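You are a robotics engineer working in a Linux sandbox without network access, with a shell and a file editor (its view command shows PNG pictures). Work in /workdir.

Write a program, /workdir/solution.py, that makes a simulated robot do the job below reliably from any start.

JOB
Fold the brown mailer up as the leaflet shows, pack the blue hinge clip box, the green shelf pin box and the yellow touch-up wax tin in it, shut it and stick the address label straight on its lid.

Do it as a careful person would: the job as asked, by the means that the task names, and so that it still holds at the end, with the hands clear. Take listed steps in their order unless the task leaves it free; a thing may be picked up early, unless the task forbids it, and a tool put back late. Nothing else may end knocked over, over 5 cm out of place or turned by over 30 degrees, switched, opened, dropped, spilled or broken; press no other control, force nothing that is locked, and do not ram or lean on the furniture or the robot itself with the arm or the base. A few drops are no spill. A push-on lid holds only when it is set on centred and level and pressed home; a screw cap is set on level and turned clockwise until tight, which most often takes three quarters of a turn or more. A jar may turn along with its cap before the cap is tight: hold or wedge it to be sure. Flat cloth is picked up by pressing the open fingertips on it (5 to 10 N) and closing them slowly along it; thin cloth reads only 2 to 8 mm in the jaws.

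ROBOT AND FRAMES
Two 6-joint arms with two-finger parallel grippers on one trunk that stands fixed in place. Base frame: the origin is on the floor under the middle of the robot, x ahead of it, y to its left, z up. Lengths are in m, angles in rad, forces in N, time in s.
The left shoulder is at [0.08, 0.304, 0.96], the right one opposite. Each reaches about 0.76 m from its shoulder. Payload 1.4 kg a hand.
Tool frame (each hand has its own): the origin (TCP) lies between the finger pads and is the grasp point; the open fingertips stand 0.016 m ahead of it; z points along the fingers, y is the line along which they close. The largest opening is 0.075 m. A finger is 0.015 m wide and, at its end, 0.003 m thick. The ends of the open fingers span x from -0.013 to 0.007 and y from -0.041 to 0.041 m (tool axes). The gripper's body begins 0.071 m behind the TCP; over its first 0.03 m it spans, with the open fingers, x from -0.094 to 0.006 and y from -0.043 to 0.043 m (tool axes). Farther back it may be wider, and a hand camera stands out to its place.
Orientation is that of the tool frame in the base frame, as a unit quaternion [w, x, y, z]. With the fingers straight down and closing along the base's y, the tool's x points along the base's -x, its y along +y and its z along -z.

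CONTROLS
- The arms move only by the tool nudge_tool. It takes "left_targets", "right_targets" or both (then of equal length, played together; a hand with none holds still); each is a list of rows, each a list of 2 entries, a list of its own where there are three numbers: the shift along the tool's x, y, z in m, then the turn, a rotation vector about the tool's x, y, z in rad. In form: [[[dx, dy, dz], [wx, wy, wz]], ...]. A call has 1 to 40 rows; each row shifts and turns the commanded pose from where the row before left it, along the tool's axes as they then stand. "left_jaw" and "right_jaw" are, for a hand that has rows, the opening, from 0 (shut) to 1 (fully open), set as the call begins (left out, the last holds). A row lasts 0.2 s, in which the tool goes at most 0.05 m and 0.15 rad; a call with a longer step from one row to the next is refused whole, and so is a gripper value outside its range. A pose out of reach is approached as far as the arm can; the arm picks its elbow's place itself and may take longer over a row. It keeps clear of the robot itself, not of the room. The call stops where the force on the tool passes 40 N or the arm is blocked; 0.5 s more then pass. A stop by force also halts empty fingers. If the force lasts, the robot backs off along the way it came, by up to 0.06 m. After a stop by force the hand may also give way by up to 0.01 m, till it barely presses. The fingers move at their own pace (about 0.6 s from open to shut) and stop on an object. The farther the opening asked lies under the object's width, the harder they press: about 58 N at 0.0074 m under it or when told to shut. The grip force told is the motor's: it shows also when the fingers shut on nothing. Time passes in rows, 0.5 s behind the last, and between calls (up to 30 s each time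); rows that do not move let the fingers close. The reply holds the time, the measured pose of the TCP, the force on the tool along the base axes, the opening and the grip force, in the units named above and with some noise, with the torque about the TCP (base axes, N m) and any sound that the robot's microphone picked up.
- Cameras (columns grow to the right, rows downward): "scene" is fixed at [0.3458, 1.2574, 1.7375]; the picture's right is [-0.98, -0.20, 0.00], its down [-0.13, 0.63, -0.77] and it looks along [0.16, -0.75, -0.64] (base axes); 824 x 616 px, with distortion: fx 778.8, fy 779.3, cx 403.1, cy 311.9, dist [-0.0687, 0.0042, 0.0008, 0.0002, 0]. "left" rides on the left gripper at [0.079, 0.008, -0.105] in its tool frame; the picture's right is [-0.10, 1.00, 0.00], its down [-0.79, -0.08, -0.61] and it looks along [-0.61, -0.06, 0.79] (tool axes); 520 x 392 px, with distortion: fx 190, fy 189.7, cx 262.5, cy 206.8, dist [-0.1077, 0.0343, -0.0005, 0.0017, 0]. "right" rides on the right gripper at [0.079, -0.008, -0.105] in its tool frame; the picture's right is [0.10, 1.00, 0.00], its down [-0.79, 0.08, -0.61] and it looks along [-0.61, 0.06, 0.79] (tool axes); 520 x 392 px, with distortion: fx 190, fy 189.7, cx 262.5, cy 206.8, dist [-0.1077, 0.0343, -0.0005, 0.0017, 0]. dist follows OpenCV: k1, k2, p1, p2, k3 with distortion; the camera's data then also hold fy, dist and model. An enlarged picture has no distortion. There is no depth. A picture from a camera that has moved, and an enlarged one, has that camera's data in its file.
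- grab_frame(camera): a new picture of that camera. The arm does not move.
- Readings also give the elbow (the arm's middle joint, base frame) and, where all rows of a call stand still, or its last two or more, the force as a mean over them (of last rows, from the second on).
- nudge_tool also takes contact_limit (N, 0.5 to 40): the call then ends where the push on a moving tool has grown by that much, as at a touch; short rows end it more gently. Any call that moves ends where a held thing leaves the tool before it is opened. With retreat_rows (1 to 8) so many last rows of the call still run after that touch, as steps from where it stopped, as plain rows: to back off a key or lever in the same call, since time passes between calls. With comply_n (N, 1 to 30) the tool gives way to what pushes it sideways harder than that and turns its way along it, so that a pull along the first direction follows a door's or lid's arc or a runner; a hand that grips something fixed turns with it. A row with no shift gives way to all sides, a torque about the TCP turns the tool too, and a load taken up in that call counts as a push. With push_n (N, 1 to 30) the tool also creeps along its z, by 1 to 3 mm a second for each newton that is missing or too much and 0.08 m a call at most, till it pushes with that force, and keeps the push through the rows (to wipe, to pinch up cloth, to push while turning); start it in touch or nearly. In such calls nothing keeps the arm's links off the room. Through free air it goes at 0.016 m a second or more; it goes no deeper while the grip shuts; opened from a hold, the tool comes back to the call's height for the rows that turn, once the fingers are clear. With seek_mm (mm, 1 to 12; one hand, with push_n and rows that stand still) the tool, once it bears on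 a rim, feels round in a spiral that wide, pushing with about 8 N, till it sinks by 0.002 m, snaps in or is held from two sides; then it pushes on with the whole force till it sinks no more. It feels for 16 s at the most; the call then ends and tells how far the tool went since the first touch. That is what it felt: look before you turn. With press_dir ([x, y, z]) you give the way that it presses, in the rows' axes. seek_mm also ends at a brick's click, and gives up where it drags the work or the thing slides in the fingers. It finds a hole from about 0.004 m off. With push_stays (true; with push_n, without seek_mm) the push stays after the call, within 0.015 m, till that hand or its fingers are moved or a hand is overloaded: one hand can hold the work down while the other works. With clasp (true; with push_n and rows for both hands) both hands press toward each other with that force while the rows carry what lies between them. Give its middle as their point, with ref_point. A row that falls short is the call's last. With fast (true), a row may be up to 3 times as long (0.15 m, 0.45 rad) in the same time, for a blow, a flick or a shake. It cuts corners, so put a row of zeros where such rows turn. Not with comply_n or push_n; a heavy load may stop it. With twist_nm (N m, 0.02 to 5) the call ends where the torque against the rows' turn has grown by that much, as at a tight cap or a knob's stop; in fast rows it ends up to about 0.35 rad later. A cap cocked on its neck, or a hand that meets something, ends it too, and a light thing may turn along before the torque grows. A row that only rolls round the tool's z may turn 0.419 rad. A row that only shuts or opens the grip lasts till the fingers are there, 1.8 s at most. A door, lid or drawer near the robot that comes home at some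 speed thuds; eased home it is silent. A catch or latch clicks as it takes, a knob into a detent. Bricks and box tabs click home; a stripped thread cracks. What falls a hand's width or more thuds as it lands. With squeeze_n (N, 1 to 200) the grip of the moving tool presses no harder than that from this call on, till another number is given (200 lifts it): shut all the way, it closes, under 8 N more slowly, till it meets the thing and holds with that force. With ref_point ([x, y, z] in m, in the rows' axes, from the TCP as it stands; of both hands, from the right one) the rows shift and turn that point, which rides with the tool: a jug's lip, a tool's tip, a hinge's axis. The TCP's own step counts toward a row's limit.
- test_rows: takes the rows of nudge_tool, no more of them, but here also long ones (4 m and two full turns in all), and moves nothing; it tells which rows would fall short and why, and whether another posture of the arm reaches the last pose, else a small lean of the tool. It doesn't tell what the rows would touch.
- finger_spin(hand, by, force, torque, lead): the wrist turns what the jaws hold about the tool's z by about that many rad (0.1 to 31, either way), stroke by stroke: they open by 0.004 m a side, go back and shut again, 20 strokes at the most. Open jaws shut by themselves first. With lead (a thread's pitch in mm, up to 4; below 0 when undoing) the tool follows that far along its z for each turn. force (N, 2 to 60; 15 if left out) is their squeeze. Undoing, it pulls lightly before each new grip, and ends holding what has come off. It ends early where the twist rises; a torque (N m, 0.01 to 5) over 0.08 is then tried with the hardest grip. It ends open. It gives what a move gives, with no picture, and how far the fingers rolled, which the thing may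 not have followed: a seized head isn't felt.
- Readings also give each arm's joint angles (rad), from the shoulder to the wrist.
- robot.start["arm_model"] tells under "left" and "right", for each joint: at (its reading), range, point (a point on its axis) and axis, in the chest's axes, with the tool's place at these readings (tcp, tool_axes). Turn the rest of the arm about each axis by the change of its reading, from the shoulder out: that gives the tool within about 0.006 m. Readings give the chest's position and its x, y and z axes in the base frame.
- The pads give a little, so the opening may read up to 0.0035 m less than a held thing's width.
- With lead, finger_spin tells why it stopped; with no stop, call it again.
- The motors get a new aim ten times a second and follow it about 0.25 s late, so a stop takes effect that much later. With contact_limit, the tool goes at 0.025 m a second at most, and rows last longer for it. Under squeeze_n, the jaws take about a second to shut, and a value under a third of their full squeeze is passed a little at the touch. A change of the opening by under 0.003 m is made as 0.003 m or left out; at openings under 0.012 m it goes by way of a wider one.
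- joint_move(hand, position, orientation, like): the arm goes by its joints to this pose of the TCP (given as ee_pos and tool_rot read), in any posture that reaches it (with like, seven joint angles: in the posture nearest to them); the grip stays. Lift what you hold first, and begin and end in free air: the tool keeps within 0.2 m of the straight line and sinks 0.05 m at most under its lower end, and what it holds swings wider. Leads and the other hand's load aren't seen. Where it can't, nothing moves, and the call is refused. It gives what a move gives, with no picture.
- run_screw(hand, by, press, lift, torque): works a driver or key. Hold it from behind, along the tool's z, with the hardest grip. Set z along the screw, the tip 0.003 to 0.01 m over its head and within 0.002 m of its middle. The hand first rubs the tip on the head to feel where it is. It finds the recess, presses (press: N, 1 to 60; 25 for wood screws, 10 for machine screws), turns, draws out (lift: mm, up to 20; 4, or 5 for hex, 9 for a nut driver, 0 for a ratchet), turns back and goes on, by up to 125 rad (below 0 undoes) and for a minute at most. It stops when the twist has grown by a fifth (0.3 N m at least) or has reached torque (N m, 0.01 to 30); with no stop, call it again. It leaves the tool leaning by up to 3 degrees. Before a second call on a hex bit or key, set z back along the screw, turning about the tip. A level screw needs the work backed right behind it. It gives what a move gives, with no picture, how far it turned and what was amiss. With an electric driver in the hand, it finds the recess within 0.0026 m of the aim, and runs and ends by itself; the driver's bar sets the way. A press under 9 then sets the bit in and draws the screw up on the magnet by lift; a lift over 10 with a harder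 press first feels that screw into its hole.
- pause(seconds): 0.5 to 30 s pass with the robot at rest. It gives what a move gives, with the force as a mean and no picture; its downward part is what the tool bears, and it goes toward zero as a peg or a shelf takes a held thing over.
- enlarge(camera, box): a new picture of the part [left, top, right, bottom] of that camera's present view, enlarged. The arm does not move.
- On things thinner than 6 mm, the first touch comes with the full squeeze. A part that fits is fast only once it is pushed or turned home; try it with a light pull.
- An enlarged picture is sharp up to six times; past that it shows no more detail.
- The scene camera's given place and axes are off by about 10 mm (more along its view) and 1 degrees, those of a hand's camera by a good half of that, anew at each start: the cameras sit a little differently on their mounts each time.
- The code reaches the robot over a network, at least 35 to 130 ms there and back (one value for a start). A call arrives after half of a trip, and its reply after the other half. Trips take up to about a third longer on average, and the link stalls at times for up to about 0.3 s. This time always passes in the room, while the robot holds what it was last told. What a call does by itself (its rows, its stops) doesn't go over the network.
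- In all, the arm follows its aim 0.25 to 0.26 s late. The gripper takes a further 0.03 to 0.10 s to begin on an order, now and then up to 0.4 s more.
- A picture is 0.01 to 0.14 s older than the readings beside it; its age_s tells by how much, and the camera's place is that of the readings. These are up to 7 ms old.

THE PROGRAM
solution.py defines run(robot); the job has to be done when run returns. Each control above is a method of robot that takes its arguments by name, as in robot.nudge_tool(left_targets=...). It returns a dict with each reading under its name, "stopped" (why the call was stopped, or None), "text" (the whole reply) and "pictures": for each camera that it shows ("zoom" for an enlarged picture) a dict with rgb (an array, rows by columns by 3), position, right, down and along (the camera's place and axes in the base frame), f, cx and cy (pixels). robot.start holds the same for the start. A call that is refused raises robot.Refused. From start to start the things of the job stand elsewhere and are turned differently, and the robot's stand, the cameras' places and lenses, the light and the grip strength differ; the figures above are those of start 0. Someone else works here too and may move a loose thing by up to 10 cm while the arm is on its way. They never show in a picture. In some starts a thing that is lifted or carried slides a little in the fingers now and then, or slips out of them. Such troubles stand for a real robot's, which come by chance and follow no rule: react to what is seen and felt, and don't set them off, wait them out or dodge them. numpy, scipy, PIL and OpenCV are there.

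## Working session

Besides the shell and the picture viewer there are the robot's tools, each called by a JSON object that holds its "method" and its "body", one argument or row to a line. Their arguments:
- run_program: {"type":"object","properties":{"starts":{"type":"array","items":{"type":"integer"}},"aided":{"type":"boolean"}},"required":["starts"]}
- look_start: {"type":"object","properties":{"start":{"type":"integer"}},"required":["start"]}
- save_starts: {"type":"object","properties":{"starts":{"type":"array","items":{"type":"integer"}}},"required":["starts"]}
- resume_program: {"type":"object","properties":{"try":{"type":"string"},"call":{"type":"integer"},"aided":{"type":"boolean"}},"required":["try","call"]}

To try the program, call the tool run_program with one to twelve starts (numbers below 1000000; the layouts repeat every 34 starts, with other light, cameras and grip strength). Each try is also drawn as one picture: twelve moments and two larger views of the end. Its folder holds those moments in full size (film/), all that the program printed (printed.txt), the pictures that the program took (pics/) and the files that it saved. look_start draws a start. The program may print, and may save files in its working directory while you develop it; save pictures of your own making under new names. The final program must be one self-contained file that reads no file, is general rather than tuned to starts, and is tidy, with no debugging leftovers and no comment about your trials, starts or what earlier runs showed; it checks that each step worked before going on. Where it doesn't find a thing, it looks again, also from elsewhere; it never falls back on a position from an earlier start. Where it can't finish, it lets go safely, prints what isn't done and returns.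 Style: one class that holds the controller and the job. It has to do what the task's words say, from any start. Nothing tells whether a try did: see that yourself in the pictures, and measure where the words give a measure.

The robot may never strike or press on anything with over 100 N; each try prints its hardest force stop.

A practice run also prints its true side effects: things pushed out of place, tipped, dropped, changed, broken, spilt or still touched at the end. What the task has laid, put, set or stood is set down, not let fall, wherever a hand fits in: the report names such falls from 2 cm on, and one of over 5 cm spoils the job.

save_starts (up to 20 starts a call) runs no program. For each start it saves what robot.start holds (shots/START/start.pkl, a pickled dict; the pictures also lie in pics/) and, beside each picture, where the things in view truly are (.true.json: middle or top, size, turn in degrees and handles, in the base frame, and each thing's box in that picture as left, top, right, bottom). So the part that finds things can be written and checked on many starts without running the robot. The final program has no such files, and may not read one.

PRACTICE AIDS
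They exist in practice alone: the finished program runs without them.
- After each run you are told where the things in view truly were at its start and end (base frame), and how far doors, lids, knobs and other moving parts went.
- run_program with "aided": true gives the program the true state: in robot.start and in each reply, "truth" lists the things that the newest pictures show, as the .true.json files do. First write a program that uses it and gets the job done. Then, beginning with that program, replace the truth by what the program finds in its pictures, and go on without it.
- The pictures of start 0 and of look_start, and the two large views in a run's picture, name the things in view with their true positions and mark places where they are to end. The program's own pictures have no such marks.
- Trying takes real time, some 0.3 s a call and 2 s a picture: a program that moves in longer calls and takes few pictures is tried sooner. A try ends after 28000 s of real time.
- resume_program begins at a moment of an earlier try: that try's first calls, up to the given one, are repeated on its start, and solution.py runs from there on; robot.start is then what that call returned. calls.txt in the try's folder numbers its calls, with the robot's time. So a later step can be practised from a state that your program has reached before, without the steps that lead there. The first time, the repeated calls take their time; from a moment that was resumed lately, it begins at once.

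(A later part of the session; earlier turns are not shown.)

View /workdir/v/a.png

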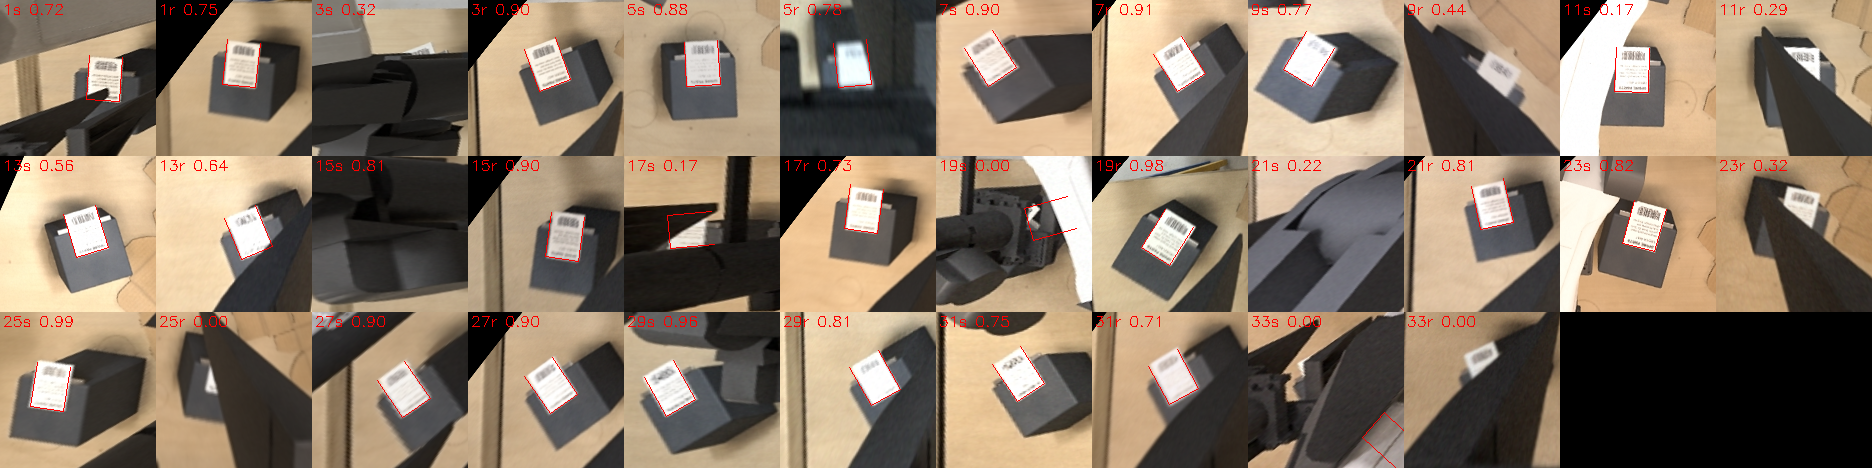

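```bash
cd /workdir && grep -h " shut " runs/05[5-9]*/printed.txt runs/06*/printed.txt | cut -c1-110 | awk '!s[$0]++' | tail -16; grep -h -E "recog|peek" runs/06[0-6]*/printed.txt | cut -c1-150 | tail -24; cat runs/066*/printed.txt | cut -c1-130 | tail -12; cat runs/062*/printed.txt | cut -c1-130 | tail -22
```

```text
208 shut 0.0022 l tip[-184 -23 31] err[1 -3 -1] F[-0 -0 0] liw=27 low=7 lwt=10 dbox[-4 -0 1]
300 shut 0.0 r tip[186 -6 58] err[0 14 25] F[-4 1 -7] riw=61 rwt=4 dbox[-8 3 3]
310 shut 0.0 r tip[188 -20 30] err[2 -0 -3] F[-0 0 1] riw=40 row=4 rwt=6 dbox[-4 0 1]
299 shut 0.0022 r tip[186 -21 31] err[-0 -1 -1] F[0 0 0] riw=32 row=6 rwt=6 dbox[-2 -0 0]
312 shut 0.0242 10.2 r tip[90 20 24] err[-5 -6 -4] F[1 0 1] rbe=90 rfe=90 riw=66 rwt=95 dbox[-2 -0 0]
311 shut 0.0085 37.6 r tip[96 28 34] err[1 2 4] F[-0 0 -1] rbe=90 rfe=90 riw=111 dbox[-3 -0 1]
311 shut 0.0085 35.2 r tip[96 28 34] err[1 2 4] F[-0 1 -2] rbe=90 rfe=90 riw=111 dbox[-3 -0 1]
334 shut 0.0155 l tip[-33 56 148] err[-3 2 -5] F[0 -1 0] lid=5 rw=3 tf=2 dbox[-6 -8 6]
344 shut 0.0 l tip[-69 54 120] err[3 0 2] F[1 0 -0] lw=2 lid=3 rw=1 dbox[0 -4 4]
359 shut 0.0 r tip[69 54 119] err[-3 1 1] F[-1 0 -0] lid=2 rw=4 tf=-1 dbox[-16 -13 -0]
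239 recog 0.69 n183 low:68 lwt:3 liw:9 |  dbox[-1 -1 1]
251 recog 0.65 n181 low:66 lwt:72 liw:111 |  dbox[-2 -1 1]
268 recog 0.72 n224 low:91 lwt:72 liw:109 |  dbox[-2 -1 1]
297 recog 0.61 n271 row:3 rwt:4 riw:16 |  dbox[-4 -0 -0]
307 recog 0.64 n264 row:5 rwt:4 riw:22 | riw=32 dbox[-4 0 1]
317 recog 0.68 n243 row:36 rwt:6 riw:34 | riw=33 row=53 rwt=6 dbox[-5 1 0]
329 recog 0.66 n187 row:51 rwt:41 riw:59 | rfe=89 riw=72 rwt=30 dbox[-6 -0 1]
341 recog 0.66 n198 row:52 rwt:41 riw:61 | riw=72 rwt=32 dbox[-6 1 1]
353 recog 0.67 n193 row:49 rwt:41 riw:60 | riw=72 rwt=33 dbox[-5 0 1]
365 recog 0.66 n194 row:49 rwt:41 riw:60 | lid=-1 riw=72 rwt=33 dbox[-5 -1 1]
377 recog 0.66 n198 row:50 rwt:41 riw:61 | riw=72 rwt=34 dbox[-5 -0 0]
394 recog 0.67 n195 row:50 rwt:41 riw:60 | riw=72 rwt=34 dbox[-5 -0 0]
296 peek   dbox[-2 -0 0]
306 peek  riw=14 row=50 rwt=1 dbox[-2 -0 0]
323 peek  riw=43 row=67 rwt=63 dbox[-3 1 1]
319 peek  bw=89 dbox[-1 0 0]
337 peek  rw=1 dbox[-7 -4 4]
347 peek   dbox[-7 -7 4]
364 peek   dbox[-9 -12 -1]
365 peek   dbox[-9 -12 -1]
352 peek  lw=84 lid=-1 dbox[-3 1 -1]
375 peek  lid=-1 rw=93 dbox[1 1 -0]
393 peek  lw=82 lid=5 tf=31 dbox[1 1 -0]
397 peek   dbox[1 1 -0]
371 dwelt r tip[38 46 123] err[-3 2 2] F[-0 -1 2]  dbox[1 1 -0]
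375 peek  lid=-1 rw=93 dbox[1 1 -0]
380 pinched r tip[26 58 189] err[1 -0 -5] F[-1 1 -3] lid=1 tf=6 dbox[1 1 -0]
381 turned r tip[30 38 178] err[5 4 1] F[1 -2 2] tf=67 dbox[1 1 -0]
383 push 91 r tip[26 27 168] err[1 6 11] F[-0 -0 -2] lid=8 tf=52 dbox[1 1 -0]
384 push 109 r tip[27 29 159] err[2 7 12] F[-0 -0 -3] bw=91 lid=11 tf=54 dbox[1 1 -0]
385 push 128 r tip[24 35 155] err[-1 8 18] F[0 -0 -4] lid=12 dbox[1 1 -0]
388 settled r tip[20 31 151] err[-5 5 14] F[2 -5 -7] lid=16 tf=49 dbox[1 1 -0]
389 dwelt r tip[20 31 151] err[-5 5 13] F[2 -4 -7]  dbox[0 1 -0]
393 peek  lw=82 lid=5 tf=31 dbox[1 1 -0]
397 peek   dbox[1 1 -0]
== flaps call 398 t=735
357 rolled r tip[73 -13 33] err[-3 -5 -3] F[-1 -1 1] riw=93 row=90 rwt=39 dbox[-4 -0 1]
361 rubbed r tip[99 -13 9] err[-0 -5 -5] F[8 -1 -3] riw=120 rwt=60 dbox[-2 0 1]
365 recog 0.66 n194 row:49 rwt:41 riw:60 | lid=-1 riw=72 rwt=33 dbox[-5 -1 1]
367 over r tip[111 -11 63] err[-7 -3 4] F[-1 1 -1] row=55 dbox[-5 -1 1]
369 rolled r tip[73 -13 32] err[-2 -5 -4] F[-2 -0 0] riw=93 row=90 rwt=40 dbox[-5 -1 1]
373 rubbed r tip[100 -13 10] err[1 -5 -4] F[8 -1 -3] riw=120 rwt=60 dbox[-2 -0 1]
377 recog 0.66 n198 row:50 rwt:41 riw:61 | riw=72 rwt=34 dbox[-5 -0 0]
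384 over r tip[112 -13 62] err[-6 -5 3] F[-0 -0 -0] row=53 dbox[-5 -0 0]
386 rolled r tip[73 -14 32] err[-2 -6 -4] F[-1 -1 2] riw=93 row=90 rwt=40 dbox[-5 -0 0]
390 rubbed r tip[99 -15 9] err[-0 -7 -5] F[8 -1 -2] riw=120 rwt=60 dbox[-2 -1 0]
394 recog 0.67 n195 row:50 rwt:41 riw:60 | riw=72 rwt=34 dbox[-5 -0 0]
Traceback (most recent call last):
  File "solution.py", line 1185, in run
    d.fold_side('right'); d.track(); d.checkpoint('sides'); d.shot()
    ~~~~~~~~~~~^^^^^^^^^
  File "solution.py", line 1088, in fold_side
    raise Unfinished(f'the {hand} side wall is not locked')
<run_path>.Unfinished: the right side wall is not locked
```

```bash
cd /workdir && ls && wc -l src/*.py && cat mk && cat src/a_base.py src/b_mailer.py
```

```text
__pycache__
clr.py
dry.py
dv.py
dv2.py
dv3.py
e1.py
e2.py
e3.py
geo.py
keep2.pkl
last
lay.py
lay2.py
lib.py
mk
mont.py
old
opt.py
pics
runs
shots
solution.py
src
start0
t1.py
t2.py
t3.py
t4.py
t5.py
t6.py
t7.py
t8.py
v
vis.py
  143 src/a_base.py
  134 src/b_mailer.py
  335 src/c_vision.py
  312 src/d_control.py
  368 src/e_fold.py
  120 src/f_shut.py
   38 src/h_label.py
   72 src/z_dev.py
 1522 total
#!/usr/bin/env python3
# ./mk exp.py [RUNNUMBER CHECKPOINT]
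import sys,glob,pickle,base64,zlib,py_compile
src=''.join(open(f).read() for f in sorted(glob.glob('/workdir/src/[a-x]_*.py')))+open('/workdir/src/z_dev.py').read()
ck=None
if len(sys.argv)>2:
    d=glob.glob(f'/workdir/runs/{int(sys.argv[2]):03d}_*')[0]; f=glob.glob(f'{d}/**/ck_{sys.argv[3]}.pkl',recursive=True)[0]; b=open(f,'rb').read()
    ck=base64.b64encode(zlib.compress(b)).decode(); print('resume',d.split('/')[-1],'call',pickle.loads(b)['n'])
open('/workdir/solution.py','w').write(src+f'CK={ck!r}\n'+open(sys.argv[1]).read()); py_compile.compile('/workdir/solution.py',doraise=True)
"""Folds a roll-end mailer from its flat blank, packs three things in it, shuts it and labels it.

The box frame lies on the bench under the middle of the mailer's base: X to the right seen from the front wall,
Y toward the lid, Z up. Lengths are in m, forces in N, fold angles and headings in degrees.
"""
import re
from types import SimpleNamespace

import cv2
import numpy as np
from scipy.optimize import least_squares
from scipy.spatial.transform import Rotation

HANDS = ('left', 'right')
SIDE = {'left': -1, 'right': 1}
OTHER = {'left': 'right', 'right': 'left'}
BENCH = 0.74
CARD = 0.003
OPENING = 0.075
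TIP = np.array([-0.001, 0, 0.016])
PALM_EDGE = np.array([0.006, 0, -0.071])
JOINTS = [0, 1, 3, 4, 5, 6]
STIFFNESS = np.array([80, 80, 80, 10, 10, 10.0])
FLEX = np.array([3.3, 0.4, 1.8, 6, 5.5, 6]) * 1e-3
FRICTION_LAG = np.array([4, 13, 7, 6, 7, 7]) * 1e-3
STRAIGHTEST = 0.7
UP = np.array([0, 0, 1.0])


# ---------------------------------------------------------------- poses

def unit(v):
    v = np.asarray(v, float)
    return v / np.linalg.norm(v)


def cos_sin(deg):
    return np.cos(np.radians(deg)), np.sin(np.radians(deg))


def rexp(w):
    return cv2.Rodrigues(np.asarray(w, float).reshape(3, 1))[0]


def rlog(R):
    return Rotation.from_matrix(R).as_rotvec()


def turn_z(deg):
    return rexp([0, 0, np.radians(deg)])


def pose(R=np.eye(3), p=(0, 0, 0)):
    M = np.eye(4)
    M[:3, :3], M[:3, 3] = R, p
    return M


def on_bench(x, y, heading):
    return pose(turn_z(heading), [x, y, BENCH])


def heading_of(M):
    return np.degrees(np.arctan2(M[1, 0], M[0, 0]))


def wrap(deg, period=360):
    return (deg + period / 2) % period - period / 2


def inverse(M):
    return pose(M[:3, :3].T, -M[:3, :3].T @ M[:3, 3])


def apply(M, points):
    return np.asarray(points, float) @ M[:3, :3].T + M[:3, 3]


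def nearest_rotation(A):
    U, _, V = np.linalg.svd(A)
    return U @ V


def axes(z, x):
    """The rotation with this z axis whose x axis is nearest to x."""
    z = unit(z)
    x = unit(np.asarray(x, float) - z * np.dot(x, z))
    return np.column_stack([x, np.cross(z, x), z])


def lean(toward, tilt):
    """A direction that points down and leans by tilt toward the given heading."""
    (ca, sa), (ct, st) = cos_sin(toward), cos_sin(tilt)
    return np.array([st * ca, st * sa, -ct])


def tip_at(p, R, point=TIP):
    return pose(R, np.asarray(p, float) - R @ point)


def between(A, B, s):
    R = A[:3, :3] @ rexp(s * rlog(A[:3, :3].T @ B[:3, :3]))
    return tip_at((1 - s) * apply(A, TIP) + s * apply(B, TIP), R)


def gap(A, B):
    """How far the fingertip goes and the tool turns from one pose to the other."""
    return np.linalg.norm(apply(A, TIP) - apply(B, TIP)), np.linalg.norm(rlog(A[:3, :3].T @ B[:3, :3]))


# ---------------------------------------------------------------- arm model

def arm_model(data, chest):
    return SimpleNamespace(
        at=np.array(data['at'])[JOINTS], limits=np.array(data['range'])[JOINTS],
        points=np.array(data['point'])[JOINTS] + chest, axes=np.array([unit(data['axis'][j]) for j in JOINTS]),
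        tool=pose(nearest_rotation(np.array(data['tool_axes']).T), np.array(data['tcp']) + chest))


def forward(model, q):
    """The tool's pose, its Jacobian and the joints' places."""
    G, places, directions = np.eye(4), np.zeros((6, 3)), np.zeros((6, 3))
    for i in range(6):
        places[i], directions[i] = G[:3, :3] @ model.points[i] + G[:3, 3], G[:3, :3] @ model.axes[i]
        R = rexp(model.axes[i] * (q[i] - model.at[i]))
        G = G @ pose(R, model.points[i] - R @ model.points[i])
    M = G @ model.tool
    return M, np.vstack([np.cross(directions, M[:3, 3] - places).T, directions.T]), places


def solve_joints(model, M, q, margin=0.0):
    """Joint angles near q for the pose M, and the error that is left."""
    for _ in range(40):
        F, J, _ = forward(model, q)
        e = np.r_[M[:3, 3] - F[:3, 3], 0.2 * rlog(M[:3, :3] @ F[:3, :3].T)]
        if np.abs(e).max() < 1e-4:
            break
        J[3:] *= 0.2
        d = np.linalg.solve(J.T @ J + 1e-4 * np.eye(6), J.T @ e)
        q = np.clip(q + d * min(1, 0.5 / np.abs(d).max()), model.limits[:, 0] + margin, model.limits[:, 1] - margin)
    return q, np.linalg.norm(e)


# ---------------------------------------------------------------- the mailer

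WALL_Y, EAR_X, OUTER_X, TOP_X, INNER_X, RIM_X = 0.0555, 0.0947, 0.0982, 0.1574, 0.1642, 0.221
LID_Y, WING_X, TUCK_Y = 0.1145, 0.087, 0.222
WALL_SPAN, LID_SPAN = LID_Y - WALL_Y, TUCK_Y - LID_Y


def mirrored(outline):
    return [(-x, y) for x, y in outline][::-1]


def rounded(cx, cy, r, first, last, n):
    return [(cx + r * np.cos(a), cy + r * np.sin(a)) for a in np.radians(np.linspace(first, last, n))]


def cut_panels():
    """Each panel's parent, a point on its crease, the crease's axis and its outline in the flat blank."""
    def both(half):
        return half + mirrored(half)
    table = {
        'base': (None, None, None, both([(OUTER_X, -WALL_Y), (OUTER_X, WALL_Y)])),
        'front wall': ('base', (0, -WALL_Y), (-1, 0),
                       both(rounded(0, -0.114, 0.0105, 70, 0, 3) + [(EAR_X, -0.114), (EAR_X, -WALL_Y)])),
        'back wall': ('base', (0, WALL_Y), (1, 0), both([(EAR_X, WALL_Y), (EAR_X, LID_Y)])),
        'lid': ('back wall', (0, LID_Y), (1, 0), both([(WING_X, LID_Y), (WING_X, TUCK_Y)])),
        'tuck flap': ('lid', (0, TUCK_Y), (1, 0), both([(0.0825, TUCK_Y)] + rounded(0.0585, 0.252, 0.024, 0, 90, 5)))}
    ear = [(EAR_X, 0.0587), (0.147, 0.0587), (0.147, 0.097), (0.124, 0.111), (EAR_X, 0.1125)]
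    wing = [(WING_X, 0.117), (0.1, 0.121), (0.115, 0.133), (0.128, 0.149), (0.137, 0.162), (0.137, 0.198),
            (WING_X, 0.216)]
    for hand, s in SIDE.items():
        for name, parent, x, outline in (
                ('front ear', 'front wall', EAR_X, [(x, -y) for x, y in ear][::-1]),
                ('back ear', 'back wall', EAR_X, ear),
                ('outer wall', 'base', OUTER_X, [(OUTER_X, -0.057), (TOP_X, -0.057), (TOP_X, 0.057), (OUTER_X, 0.057)]),
                ('wall top', f'{hand} outer wall', TOP_X,
                 [(TOP_X, -0.055), (INNER_X, -0.055), (INNER_X, 0.055), (TOP_X, 0.055)]),
                ('inner wall', f'{hand} wall top', INNER_X,
                 [(INNER_X, -0.0535), (RIM_X, -0.05), (RIM_X, 0.05), (INNER_X, 0.0535)]),
                ('wing', 'lid', WING_X, wing)):
            table[f'{hand} {name}'] = (parent, (s * x, 0), (0, -s), outline if s > 0 else mirrored(outline))
    return {name: SimpleNamespace(parent=row[0], point=row[1], axis=row[2], outline=row[3])
            for name, row in table.items()}


PANELS = cut_panels()
NAMES = list(PANELS)
CUT, CREASE, SLOT, SLIT, FOLD, FLUTES = range(6)


def carried_by(name):
    return [] if name == 'base' else carried_by(PANELS[name].parent) + [name]


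def panel_frames(angles):
    """Where each panel's part of the flat blank lies in the box frame at these fold angles."""
    frames = {'base': np.eye(4)}
    for name in NAMES[1:]:
        panel = PANELS[name]
        R, p = rexp(np.radians(angles.get(name, 0)) * np.array([*panel.axis, 0])), np.array([*panel.point, CARD / 2])
        frames[name] = frames[panel.parent] @ pose(R, p - R @ p)
    return frames


def rim_pieces(step=0.012):
    """The panels' rims in short pieces: each one's panel, ends, kind and the panel beyond it."""
    rows = []

    def add(panel, a, b, kind, beyond=-1):
        n = max(1, round(np.linalg.norm(np.subtract(b, a)) / step))
        points = np.linspace(a, b, n + 1)
        rows.extend((panel, *points[i], *points[i + 1], kind, beyond) for i in range(n))

    def on_crease(panel, ends):
        return all(abs((x - panel.point[0]) * panel.axis[1] - (y - panel.point[1]) * panel.axis[0]) < 1e-5
                   for x, y in ends)

    for k, (name, panel) in enumerate(PANELS.items()):
        for ends in zip(panel.outline, panel.outline[1:] + panel.outline[:1]):
            children = [j for j, p in enumerate(PANELS.values()) if p.parent == name and on_crease(p, ends)]
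            if panel.parent and on_crease(panel, ends):
                add(k, *ends, CREASE, NAMES.index(panel.parent))
            elif children:
                add(k, *ends, CREASE, children[0])
            elif np.linalg.norm(np.subtract(*ends)) > 0.004:
                add(k, *ends, SLIT if all(abs(x) < 0.158 and 0.056 < abs(y) < 0.059 for x, y in ends) else CUT)
    for sx in (1, -1):
        for sy in (1, -1):
            slot = [(sx * x, sy * y) for x, y in ((0.089, 0.0175), (0.089, 0.041), (0.094, 0.041), (0.094, 0.0175))]
            slot = slot[::sx * sy]
            for ends in zip(slot, slot[1:] + slot[:1]):
                add(0, *ends, SLOT)
    rows = np.array(rows)
    a, b = rows[:, 1:3], rows[:, 3:5]
    along = (b - a) / np.linalg.norm(b - a, axis=1)[:, None]
    return SimpleNamespace(panel=rows[:, 0].astype(int), a=a, b=b, outward=np.c_[along[:, 1], -along[:, 0]],
                           kind=rows[:, 5].astype(int), beyond=rows[:, 6].astype(int))


RIMS = rim_pieces()
HULLS = [cv2.convexHull(np.float32(p.outline))[:, 0].astype(float) for p in PANELS.values()]
CARRIES = {hinge: np.array([hinge in carried_by(n) for n in NAMES]) for hinge in NAMES[1:]}


def behind_card(points, eye, frames):
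    """Which points lie behind a panel, seen from the eye."""
    hidden = np.zeros(len(points), bool)
    for frame, hull in zip(frames, HULLS):
        p, e = (apply(inverse(frame), x) - UP * CARD / 2 for x in (points, eye))
        k = np.nonzero((p[:, 2] * e[2] < 0) & (np.abs(p[:, 2]) > 0.002))[0]
        x = p[k, :2] + (e[:2] - p[k, :2]) * (p[k, 2] / (p[k, 2] - e[2]))[:, None]
        d = np.roll(hull, -1, 0) - hull
        d /= np.linalg.norm(d, axis=1)[:, None]
        hidden[k] |= (d[:, 0] * (x[:, None, 1] - hull[:, 1]) - d[:, 1] * (x[:, None, 0] - hull[:, 0]) > -0.001).all(1)
    return hidden


# ---------------------------------------------------------------- the other things

LABEL, FEEDER = (0.06, 0.08), (0.12, 0.118, 0.075)
FEEDER_BEHIND, LID_Z, LABEL_X = 0.043, 0.0605, 0.02


def flat_item(name, size, is_round=False):
    """An item whose frame lies under its middle, with x along its length."""
    half = np.array(size[:2]) / 2
    rim = rounded(0, 0, half[0], 0, 340, 18) if is_round else [half * (a, b) for a in (-1, 1) for b in (-1, 1)]
    return SimpleNamespace(name=name, colour=name.split()[0], size=size, round=is_round, radius=np.linalg.norm(rim[0]),
                           corners=np.array([(*p, z) for p in rim for z in (0, size[2])]))


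ITEMS = (flat_item('blue hinge clip box', (0.09, 0.052, 0.018)), flat_item('green shelf pin box', (0.064, 0.044, 0.016)),
         flat_item('yellow touch-up wax tin', (0.048, 0.048, 0.016), True))
```

```bash
cd /workdir && cat src/c_vision.py
```

```text
# ---------------------------------------------------------------- pictures

def make_view(picture):
    """A picture with its camera, its log brightness and colours, and where it shows the dark hands."""
    rgb = picture['rgb']
    told = pose(nearest_rotation(np.column_stack([picture[k] for k in ('right', 'down', 'along')])),
                picture['position'])
    log = np.log(cv2.GaussianBlur(rgb.astype(np.float32), (0, 0), 0.7) + 4)
    bright = log.mean(2)
    brown = cv2.GaussianBlur(log[..., 0] - 0.5 * log[..., 1] - 0.5 * log[..., 2], (0, 0), 0.7)
    level, block = np.percentile(bright, 75), np.ones((7, 7), np.uint8)
    dark = ((bright < level - 0.85) & (brown < np.percentile(brown, 75) - 0.08)) | (bright < level - 1.3)
    dark = cv2.dilate(cv2.morphologyEx(np.uint8(dark), cv2.MORPH_OPEN, block), block)
    return SimpleNamespace(
        rgb=rgb, told=told, prior=told, pose=told, size=np.array(rgb.shape[1::-1]),
        focal=np.array([picture['f'], picture.get('fy', picture['f'])]), centre=np.array([picture['cx'], picture['cy']]),
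        dist=np.array(picture.get('dist', np.zeros(5)), float), layers=np.dstack([bright, brown, np.float32(dark)]),
        red=log[..., 0] - log[..., 1], green=log[..., 1] - log[..., 2])


def project(view, points):
    d = (np.asarray(points, float) - view.pose[:3, 3]) @ view.pose[:3, :3]
    depth = np.maximum(d[..., 2], 1e-3)
    x, y = d[..., 0] / depth, d[..., 1] / depth
    k1, k2, p1, p2, _ = view.dist
    r2 = np.minimum(x * x + y * y, 6)
    g = 1 + k1 * r2 + k2 * r2 * r2
    return np.stack([x * g + 2 * p1 * x * y + p2 * (r2 + 2 * x * x),
                     y * g + p1 * (r2 + 2 * y * y) + 2 * p2 * x * y], -1) * view.focal + view.centre


def in_picture(view, uv, margin=4):
    return ((uv > margin) & (uv < view.size - 1 - margin)).all(-1)


def sample(image, uv, fill=1):
    flat = np.clip(uv, -1e4, 1e4).astype(np.float32).reshape(uv.shape[0], -1, 2)
    out = cv2.remap(image, flat[..., 0], flat[..., 1], cv2.INTER_LINEAR, borderValue=(fill,) * 4)
    return out.reshape(uv.shape[:-1] + image.shape[2:])


def level_grid(x_range, y_range, z, cell):
    """Points of a level plane, rows along x and columns along y."""
    x, y = np.meshgrid(np.arange(*x_range, cell), np.arange(*y_range, cell), indexing='ij')
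    return np.dstack([x, y, np.full_like(x, z)])


def blank_candidates(view, count=10, cell=0.005):
    """Poses at which the flat blank's outline lies best on the steps from bench colour to card colour."""
    grid = level_grid((-0.05, 0.95), (-0.55, 0.65), BENCH, cell)
    layers = sample(view.layers, project(view, grid))
    seen = np.float32(layers[..., 2] < 0.05)
    weight = cv2.GaussianBlur(seen, (0, 0), 1.2)
    brown = cv2.GaussianBlur(layers[..., 1] * seen, (0, 0), 1.2) / (weight + 1e-3)
    slope = np.dstack(np.gradient(brown)) * (weight > 0.6)[..., None]
    slope = cv2.GaussianBlur(slope / np.hypot(np.linalg.norm(slope, axis=2), 0.008)[..., None], (0, 0), 1.2)
    cut = RIMS.kind == CUT
    middle, outward = (RIMS.a + RIMS.b)[cut] / 2, RIMS.outward[cut]
    spectra = [np.fft.rfft2(slope[..., i]) for i in range(2)]
    headings, scores = np.arange(-180, 180, 5), []
    for heading in headings:
        R = turn_z(heading)[:2, :2]
        stamp = np.zeros(slope.shape)
        np.add.at(stamp, tuple((np.round(middle @ R.T / cell).astype(int) % slope.shape[:2]).T), -outward @ R.T)
        scores.append(np.fft.irfft2(sum(spectra[i] * np.conj(np.fft.rfft2(stamp[..., i])) for i in range(2)),
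                                    slope.shape[:2]))
    scores = np.array(scores)
    scores[:, (np.abs(grid[..., 0] - 0.43) > 0.27) | (np.abs(grid[..., 1] - 0.06) > 0.36)] = -np.inf
    found = []
    for _ in range(count):
        k, i, j = np.unravel_index(scores.argmax(), scores.shape)
        found.append(on_bench(*grid[i, j, :2], headings[k]))
        scores[np.abs(wrap(headings - headings[k])) < 8, max(i - 3, 0):i + 4, max(j - 3, 0):j + 4] = -np.inf
    return found


def visible_rims(view, frames):
    """The rim pieces that the view shows: index, ends, kind and on which side alone card lies, if on one."""
    eye, M = view.pose[:3, 3], frames[RIMS.panel]
    to_eye = np.einsum('nji,nj->ni', M[:, :3, :3], eye - M[:, :3, 3])
    to_eye -= np.c_[(RIMS.a + RIMS.b) / 2, np.full(len(M), CARD / 2)]
    from_above, facing = to_eye[:, 2] > 0, (to_eye[:, :2] * RIMS.outward).sum(1) > 0
    bent = (M[:, :3, 2] * frames[RIMS.beyond][:, :3, 2]).sum(1) < np.cos(np.radians(12))
    kind = np.where((RIMS.kind == CREASE) & bent, FOLD, RIMS.kind)
    steep = np.abs(to_eye[:, 2]) / np.linalg.norm(to_eye, axis=1)
    kind = np.where((kind == CUT) & ((to_eye[:, :2] * RIMS.outward).sum(1) > 2 * np.abs(to_eye[:, 2])), FLUTES, kind)
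    height = np.where(kind == FLUTES, CARD / 2, np.where(from_above ^ (facing & (kind == CUT)), CARD, 0))
    a, b = (np.einsum('nij,nj->ni', M[:, :3, :3], np.c_[end, height]) + M[:, :3, 3] for end in (RIMS.a, RIMS.b))
    middle = (a + b) / 2
    k = np.nonzero(in_picture(view, project(view, a)) & in_picture(view, project(view, b))
                   & ((middle - eye) @ view.pose[:3, 2] > 0.03) & ((kind != CREASE) | (RIMS.beyond < RIMS.panel))
                   & ((steep > 0.06) | (kind == FLUTES)))[0]
    k = k[~behind_card(middle[k], eye, frames)]
    ray = middle[k] - eye
    aside = np.cross(b[k] - a[k], ray)
    aside *= (0.018 * np.linalg.norm(ray, axis=1) / np.linalg.norm(aside, axis=1))[:, None]
    card = behind_card(eye + 3 * np.r_[ray + aside, ray - aside], eye, frames).reshape(2, -1).astype(int)
    return k, a[k], b[k], kind[k], card[0] - card[1]


def edge_strength(view, a, b, kind, side, reach):
    """How much each line across a rim piece looks like that rim, pixel by pixel, and whether it is in the clear."""
    ua, ub = project(view, a), project(view, b)
    length = np.linalg.norm(ub - ua, axis=1)
    normal = (ub - ua)[:, ::-1] * [1, -1] / np.maximum(length, 1e-6)[:, None]
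    uv = (ua[:, None, None] + (ub - ua)[:, None, None] * np.linspace(0.1, 0.9, 5)[:, None, None]
          + normal[:, None, None] * np.arange(-reach - 3, reach + 4)[:, None])
    bright, brown, dark = np.moveaxis(sample(view.layers, uv).mean(1), 2, 0)
    step = np.abs(bright[:, 4:-2] - bright[:, 2:-4])
    colour = (brown[:, 4:-2] - brown[:, 2:-4]) * side[:, None]
    groove = (bright[:, 6:] + bright[:, :-6]) / 2 - (bright[:, 2:-4] + bright[:, 3:-3] + bright[:, 4:-2]) / 3

    def level(x):
        return np.maximum(x, 0) / (1 + np.maximum(x, 0))
    kind = kind[:, None]
    strength = np.select([kind == FLUTES, side[:, None] != 0, (kind == CREASE) | (kind == SLIT)],
                         [level(groove / 0.07), 0.6 * level(colour / 0.02) + 0.4 * level(step / 0.08), level(groove / 0.03)],
                         level(step / 0.06))
    return strength, dark[:, 3:-3] < 0.1, normal, np.clip(length / 6, 0.2, 1.5)


def fit_mailer(views, box, angles, free=None, box_slack=(0.01, 0.05), camera_slack=(0.002, 0.006),
               widths=(12, 9, 6, 4, 3, 2, 1.5, 1.5)):
    """Moves the box, the free creases (name: slack in degrees) and the cameras till the rims lie on the edges seen."""
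    free, angles = free or {}, dict(angles)
    first = 3 + len(free)
    slack = np.r_[box_slack[0], box_slack, np.radians(list(free.values())),
                  np.tile(np.repeat(camera_slack, 3), len(views))]
    moved = np.zeros(len(slack))
    result = SimpleNamespace(box=box, angles=angles, score=0, count=0, poses=[v.prior for v in views])
    for view in views:
        view.pose = view.prior
    for width in widths:
        local, reach, parts = panel_frames(angles), int(2.5 * width + 2), []
        frames = np.array([box @ local[n] for n in NAMES])
        for i, view in enumerate(views):
            k, a, b, kind, side = visible_rims(view, frames)
            if len(k) < 3:
                continue
            strength, clear, normal, weight = edge_strength(view, a, b, kind, side, reach)
            P = (a + b) / 2
            G = np.stack([((project(view, P + e) - project(view, P)) * normal).sum(1) for e in np.eye(3) * 1e-4], 1) * 1e4
            J = np.zeros((len(k), len(slack)))
            J[:, :2], J[:, 2] = G[:, :2], np.cross(P - box[:3, 3], G)[:, 2]
            for c, name in enumerate(free):
                M, panel = box @ local[name], PANELS[name]
                lever = np.cross(P - apply(M, [*panel.point, CARD / 2]), G)
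                J[:, 3 + c] = CARRIES[name][RIMS.panel[k]] * (lever @ M[:3, :3] @ [*panel.axis, 0])
            J[:, first + 6 * i:first + 6 * i + 6] = -np.c_[G, np.cross(P - view.pose[:3, 3], G)]
            parts.append((J, strength ** 2 * clear, weight, clear[:, reach], k))
        if not parts:
            return result
        J, strength, weight, clear, k = (np.concatenate(x) for x in zip(*parts))
        offsets, step = np.arange(-reach, reach + 1), np.zeros(len(slack))
        for _ in range(6):
            near = np.exp(-0.5 * ((offsets - (J @ step)[:, None]) / width) ** 2)
            mass = (strength * near).sum(1)
            target = (strength * near * offsets).sum(1) / (mass + 1e-9)
            w = weight * mass / (mass + 0.03 * near.sum(1) + 0.1) / (width ** 2 + 1) / 2
            information = J.T @ (w[:, None] * J) + np.diag(slack ** -2.0)
            step = np.linalg.solve(information, J.T @ (w * target) - moved / slack ** 2)
        moved += step
        box = pose(rexp(UP * step[2]) @ box[:3, :3], box[:3, 3] + [*step[:2], 0])
        for c, name in enumerate(free):
            angles[name] = angles.get(name, 0) + np.degrees(step[3 + c])
        for view, c in zip(views, step[first:].reshape(-1, 6)):
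            view.pose = pose(rexp(c[3:]) @ view.pose[:3, :3], view.pose[:3, 3] + c[:3])
    hit = np.sqrt((strength * (np.abs(offsets - (J @ step)[:, None]) < 1.6)).max(1))
    weight = weight * clear
    result.box, result.poses, result.covariance = box, [v.pose for v in views], np.linalg.inv(information)
    result.score, result.count = (hit * weight).sum() / (weight.sum() + 5), weight.sum()
    result.hit, result.weight, result.panel = hit, weight, RIMS.panel[k]
    return result


def evidence(fit):
    return (fit.score - 0.3) * fit.count


def scan_crease(views, box, angles, name, span, step=2.5):
    """The angles within the span at which the rims that this crease carries lie best on edges, best first."""
    tried = np.arange(span[0], span[1] + 1, step)
    support = np.zeros(len(tried))
    for i, angle in enumerate(tried):
        local = panel_frames({**angles, name: angle})
        frames = np.array([box @ local[n] for n in NAMES])
        for view in views:
            _, a, b, kind, side = visible_rims(view, frames)
            if len(a):
                strength, clear, _, weight = edge_strength(view, a, b, kind, side, 2)
                support[i] += (((strength * clear).max(1) - 0.33) * weight * clear[:, 2]).sum()
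    padded = np.r_[-np.inf, support, -np.inf]
    peaks = np.nonzero((support >= padded[:-2]) & (support >= padded[2:]))[0]
    return tried[peaks[np.argsort(-support[peaks])]]


def measure_mailer(views, box, angles, spans, slack=(0.008, 0.06)):
    """The box's pose and the angles of the creases named, each of which may lie anywhere in its span."""
    free = {name: 12 for name in spans}
    best = fit_mailer(views, box, angles, free, slack)
    for name, span in [*spans.items()] * min(len(spans), 2):
        for view, placed in zip(views, best.poses):
            view.pose = placed
        fits = [fit_mailer(views, best.box, {**best.angles, name: angle}, free, slack, widths=(2, 1.5, 1.5))
                for angle in scan_crease(views, best.box, best.angles, name, span)[:2]]
        best = max([best] + fits, key=evidence)
    return best


def locate_blank(view):
    """The flat blank anywhere in a view whose camera is known only roughly."""
    fits = [fit_mailer([view], box, {}, box_slack=(0.03, 0.15), camera_slack=(0.012, 0.05),
                       widths=(9, 7, 5, 4, 3, 2, 1.5, 1.5)) for box in blank_candidates(view)]
    return max(fits, key=evidence)


def climb(score, start, steps, rounds):
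    """A pattern search for the highest score, with steps that are halved in each round."""
    x, best = np.array(start, float), score(start)
    for scale in 0.5 ** np.arange(rounds):
        for _ in range(12):
            tried = [x + way * scale * step for step in np.diag(steps) for way in (1, -1)]
            scores = [score(t) for t in tried]
            if max(scores) <= best:
                break
            x, best = tried[int(np.argmax(scores))], max(scores)
    return x, best


def along_outline(corners, step):
    """Evenly spread points on the convex outline of plane points, and the outward normals there."""
    a = cv2.convexHull(np.float32(corners))[:, 0]
    d = np.roll(a, -1, 0) - a
    length = np.linalg.norm(d, axis=1)
    ends = np.cumsum(length)
    at = (np.arange(step) + 0.5) / step * ends[-1]
    k = np.searchsorted(ends, at)
    way = d[k] / length[k, None]
    return a[k] + way * (at - ends[k] + length[k])[:, None], way[:, ::-1] * [1, -1]


def colour_share(view, colour):
    """From 0 to 1, how much each pixel has of an item's colour."""
    r, g = view.red, view.green
    value = {'blue': np.minimum(-r - g, -2 * r), 'green': np.minimum(-2 * r, g - r),
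             'yellow': np.minimum(g - 1.5 * r, g + 2 * r - 0.3)}[colour]
    return np.clip((value - 0.12) / 0.4, 0, 1)


def locate_item(view, item, near=None, floor=BENCH):
    """Where the item's outline lies best on its colour: its pose, the score and its size in pixels."""
    share = colour_share(view, item.colour)
    layer = np.dstack([share, view.layers[..., 2] * (share < 0.2)])
    span = ((0.1, 0.8), (-0.45, 0.8)) if near is None else [(c - 0.13, c + 0.13) for c in near[:2]]
    grid = level_grid(*span, floor + 0.8 * item.size[2], 0.004)
    seen = sample(share, project(view, grid), 0) * ((grid - view.pose[:3, 3]) @ view.pose[:3, 2] > 0.03)
    blobs = cv2.GaussianBlur(np.float32(seen), (0, 0), 4) - 0.8 * cv2.GaussianBlur(np.float32(seen), (0, 0), 12)

    def placed(x):
        return pose(turn_z(x[2]), [x[0], x[1], floor])

    def contrast(x, reach):
        points, normals = along_outline(project(view, apply(placed(x), item.corners)), 72)
        across = sample(layer, points[:, None] + normals[:, None] * reach * np.array([-1, -0.4, 0.4, 1])[:, None])
        clear = across[..., 1].max(1) < 0.3
        return ((across[..., 0] @ [0.5, 0.5, -0.5, -0.5]) * clear).sum() / (clear.sum() + 0.35 * (~clear).sum())

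    found = SimpleNamespace(pose=None, score=0, pixels=0)
    for _ in range(3):
        i, j = np.unravel_index(blobs.argmax(), blobs.shape)
        if blobs[i, j] < 0.08:
            break
        blobs[max(i - 12, 0):i + 13, max(j - 12, 0):j + 13] = 0
        pixels = item.size[1] * view.focal[0] / np.linalg.norm(grid[i, j] - view.pose[:3, 3])
        x, _ = max((climb(lambda x: contrast(x, pixels / 5), [*grid[i, j, :2], heading], (0.006, 0.006, 12), 2)
                    for heading in ((0,) if item.round else (0, 45, 90, 135))), key=lambda result: result[1])
        x, score = climb(lambda x: contrast(x, max(3, pixels / 12)), x, (0.002, 0.002, 4), 4)
        if score > found.score:
            found = SimpleNamespace(pose=placed(x), score=score, pixels=pixels)
    return found


def locate_label(view, z=FEEDER[2] + BENCH):
    """Where the bright label lies on the feeder's dark top: its pose, the score and its size in pixels."""
    cell, bright, warmth = 0.004, view.layers[..., 0], view.red + view.green
    grid = level_grid((0.15, 0.85), (-0.6, 0.1), z, cell)
    level, uv = np.percentile(bright, 75), project(view, grid)
    uv[(grid - view.pose[:3, 3]) @ view.pose[:3, 2] < 0.03] = -9
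    white = np.clip(bright - level + 0.6, 0, 0.7) / 0.7 * np.clip((np.percentile(warmth, 80) - warmth - 0.05) / 0.15, 0, 1)
    white = cv2.morphologyEx(sample(np.float32(white), uv, 0), cv2.MORPH_CLOSE, np.ones((3, 3)))
    dark = sample(np.float32(np.clip((level - 0.2 - bright) / 0.45, 0, 1)), uv, 0.5)

    def least(plan, heading, spots, size):
        smooth = cv2.blur(plan, (size, size))
        shifts = np.array(spots) @ turn_z(heading)[:2, :2].T / cell
        return np.min([np.roll(smooth, -np.round(shift).astype(int), (0, 1)) for shift in shifts], 0)

    headings = np.arange(-180, 180, 6)
    inside = [(x, y) for x in (-0.018, 0.018) for y in (-0.025, 0, 0.028)]
    around = [(x, y) for x in (-0.044, 0.044) for y in (0.003, 0.03, 0.06, 0.085)] + [(0, 0.055), (0, 0.085)]
    scores = np.array([least(white, h, inside, 5) * least(dark, h, around, 3) for h in headings])
    k, i, j = np.unravel_index(scores.argmax(), scores.shape)
    points, normals = along_outline([(sx * LABEL[0] / 2, sy * LABEL[1] / 2) for sx in (-1, 1) for sy in (-1, 1)], 140)
    on_top = points[:, 1] > -0.006
    pixels = LABEL[0] * view.focal[0] / np.linalg.norm(grid[i, j] - view.pose[:3, 3])

    def placed(x):
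        return pose(turn_z(x[2]), [x[0], x[1], z])

    def contrast(x, reach):
        across = points[on_top, None] + normals[on_top, None] * reach * np.array([-1, -0.4, 0.4, 1])[:, None]
        levels = sample(bright, project(view, apply(placed(x), np.pad(across, ((0, 0), (0, 0), (0, 1))))))
        return (np.exp(levels - 5.5) @ [0.5, 0.5, -0.5, -0.5]).mean()

    x, _ = climb(lambda x: contrast(x, 0.008), [*grid[i, j, :2], headings[k]], (0.003, 0.003, 4), 2)
    x, score = climb(lambda x: contrast(x, max(0.003, 2 * LABEL[0] / pixels)), x, (0.001, 0.001, 2), 4)
    return SimpleNamespace(pose=placed(x), score=scores.max() * (score > 0.2), pixels=pixels)


def bench_map(views, box):
    """For each cell of PLAN, whether one of the views shows the bench's wood or card there."""
    near = np.linalg.norm(PLAN - box[:3, 3] - [0.1, 0, 0], axis=2) < 0.35
    wood = np.zeros(near.shape, bool)
    for view in views:
        uv = project(view, PLAN)
        clear = (sample(view.layers, uv)[..., 2] < 0.05) & ((PLAN - view.pose[:3, 3]) @ view.pose[:3, 2] > 0.03)
        warmth = sample(view.red + view.green, uv)
        if (clear & near).sum() > 200:
            wood |= clear & (warmth > np.median(warmth[clear & near]) - 0.17)
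    return wood


PLAN = level_grid((0.1, 0.85), (-0.55, 0.8), BENCH, 0.01)
```

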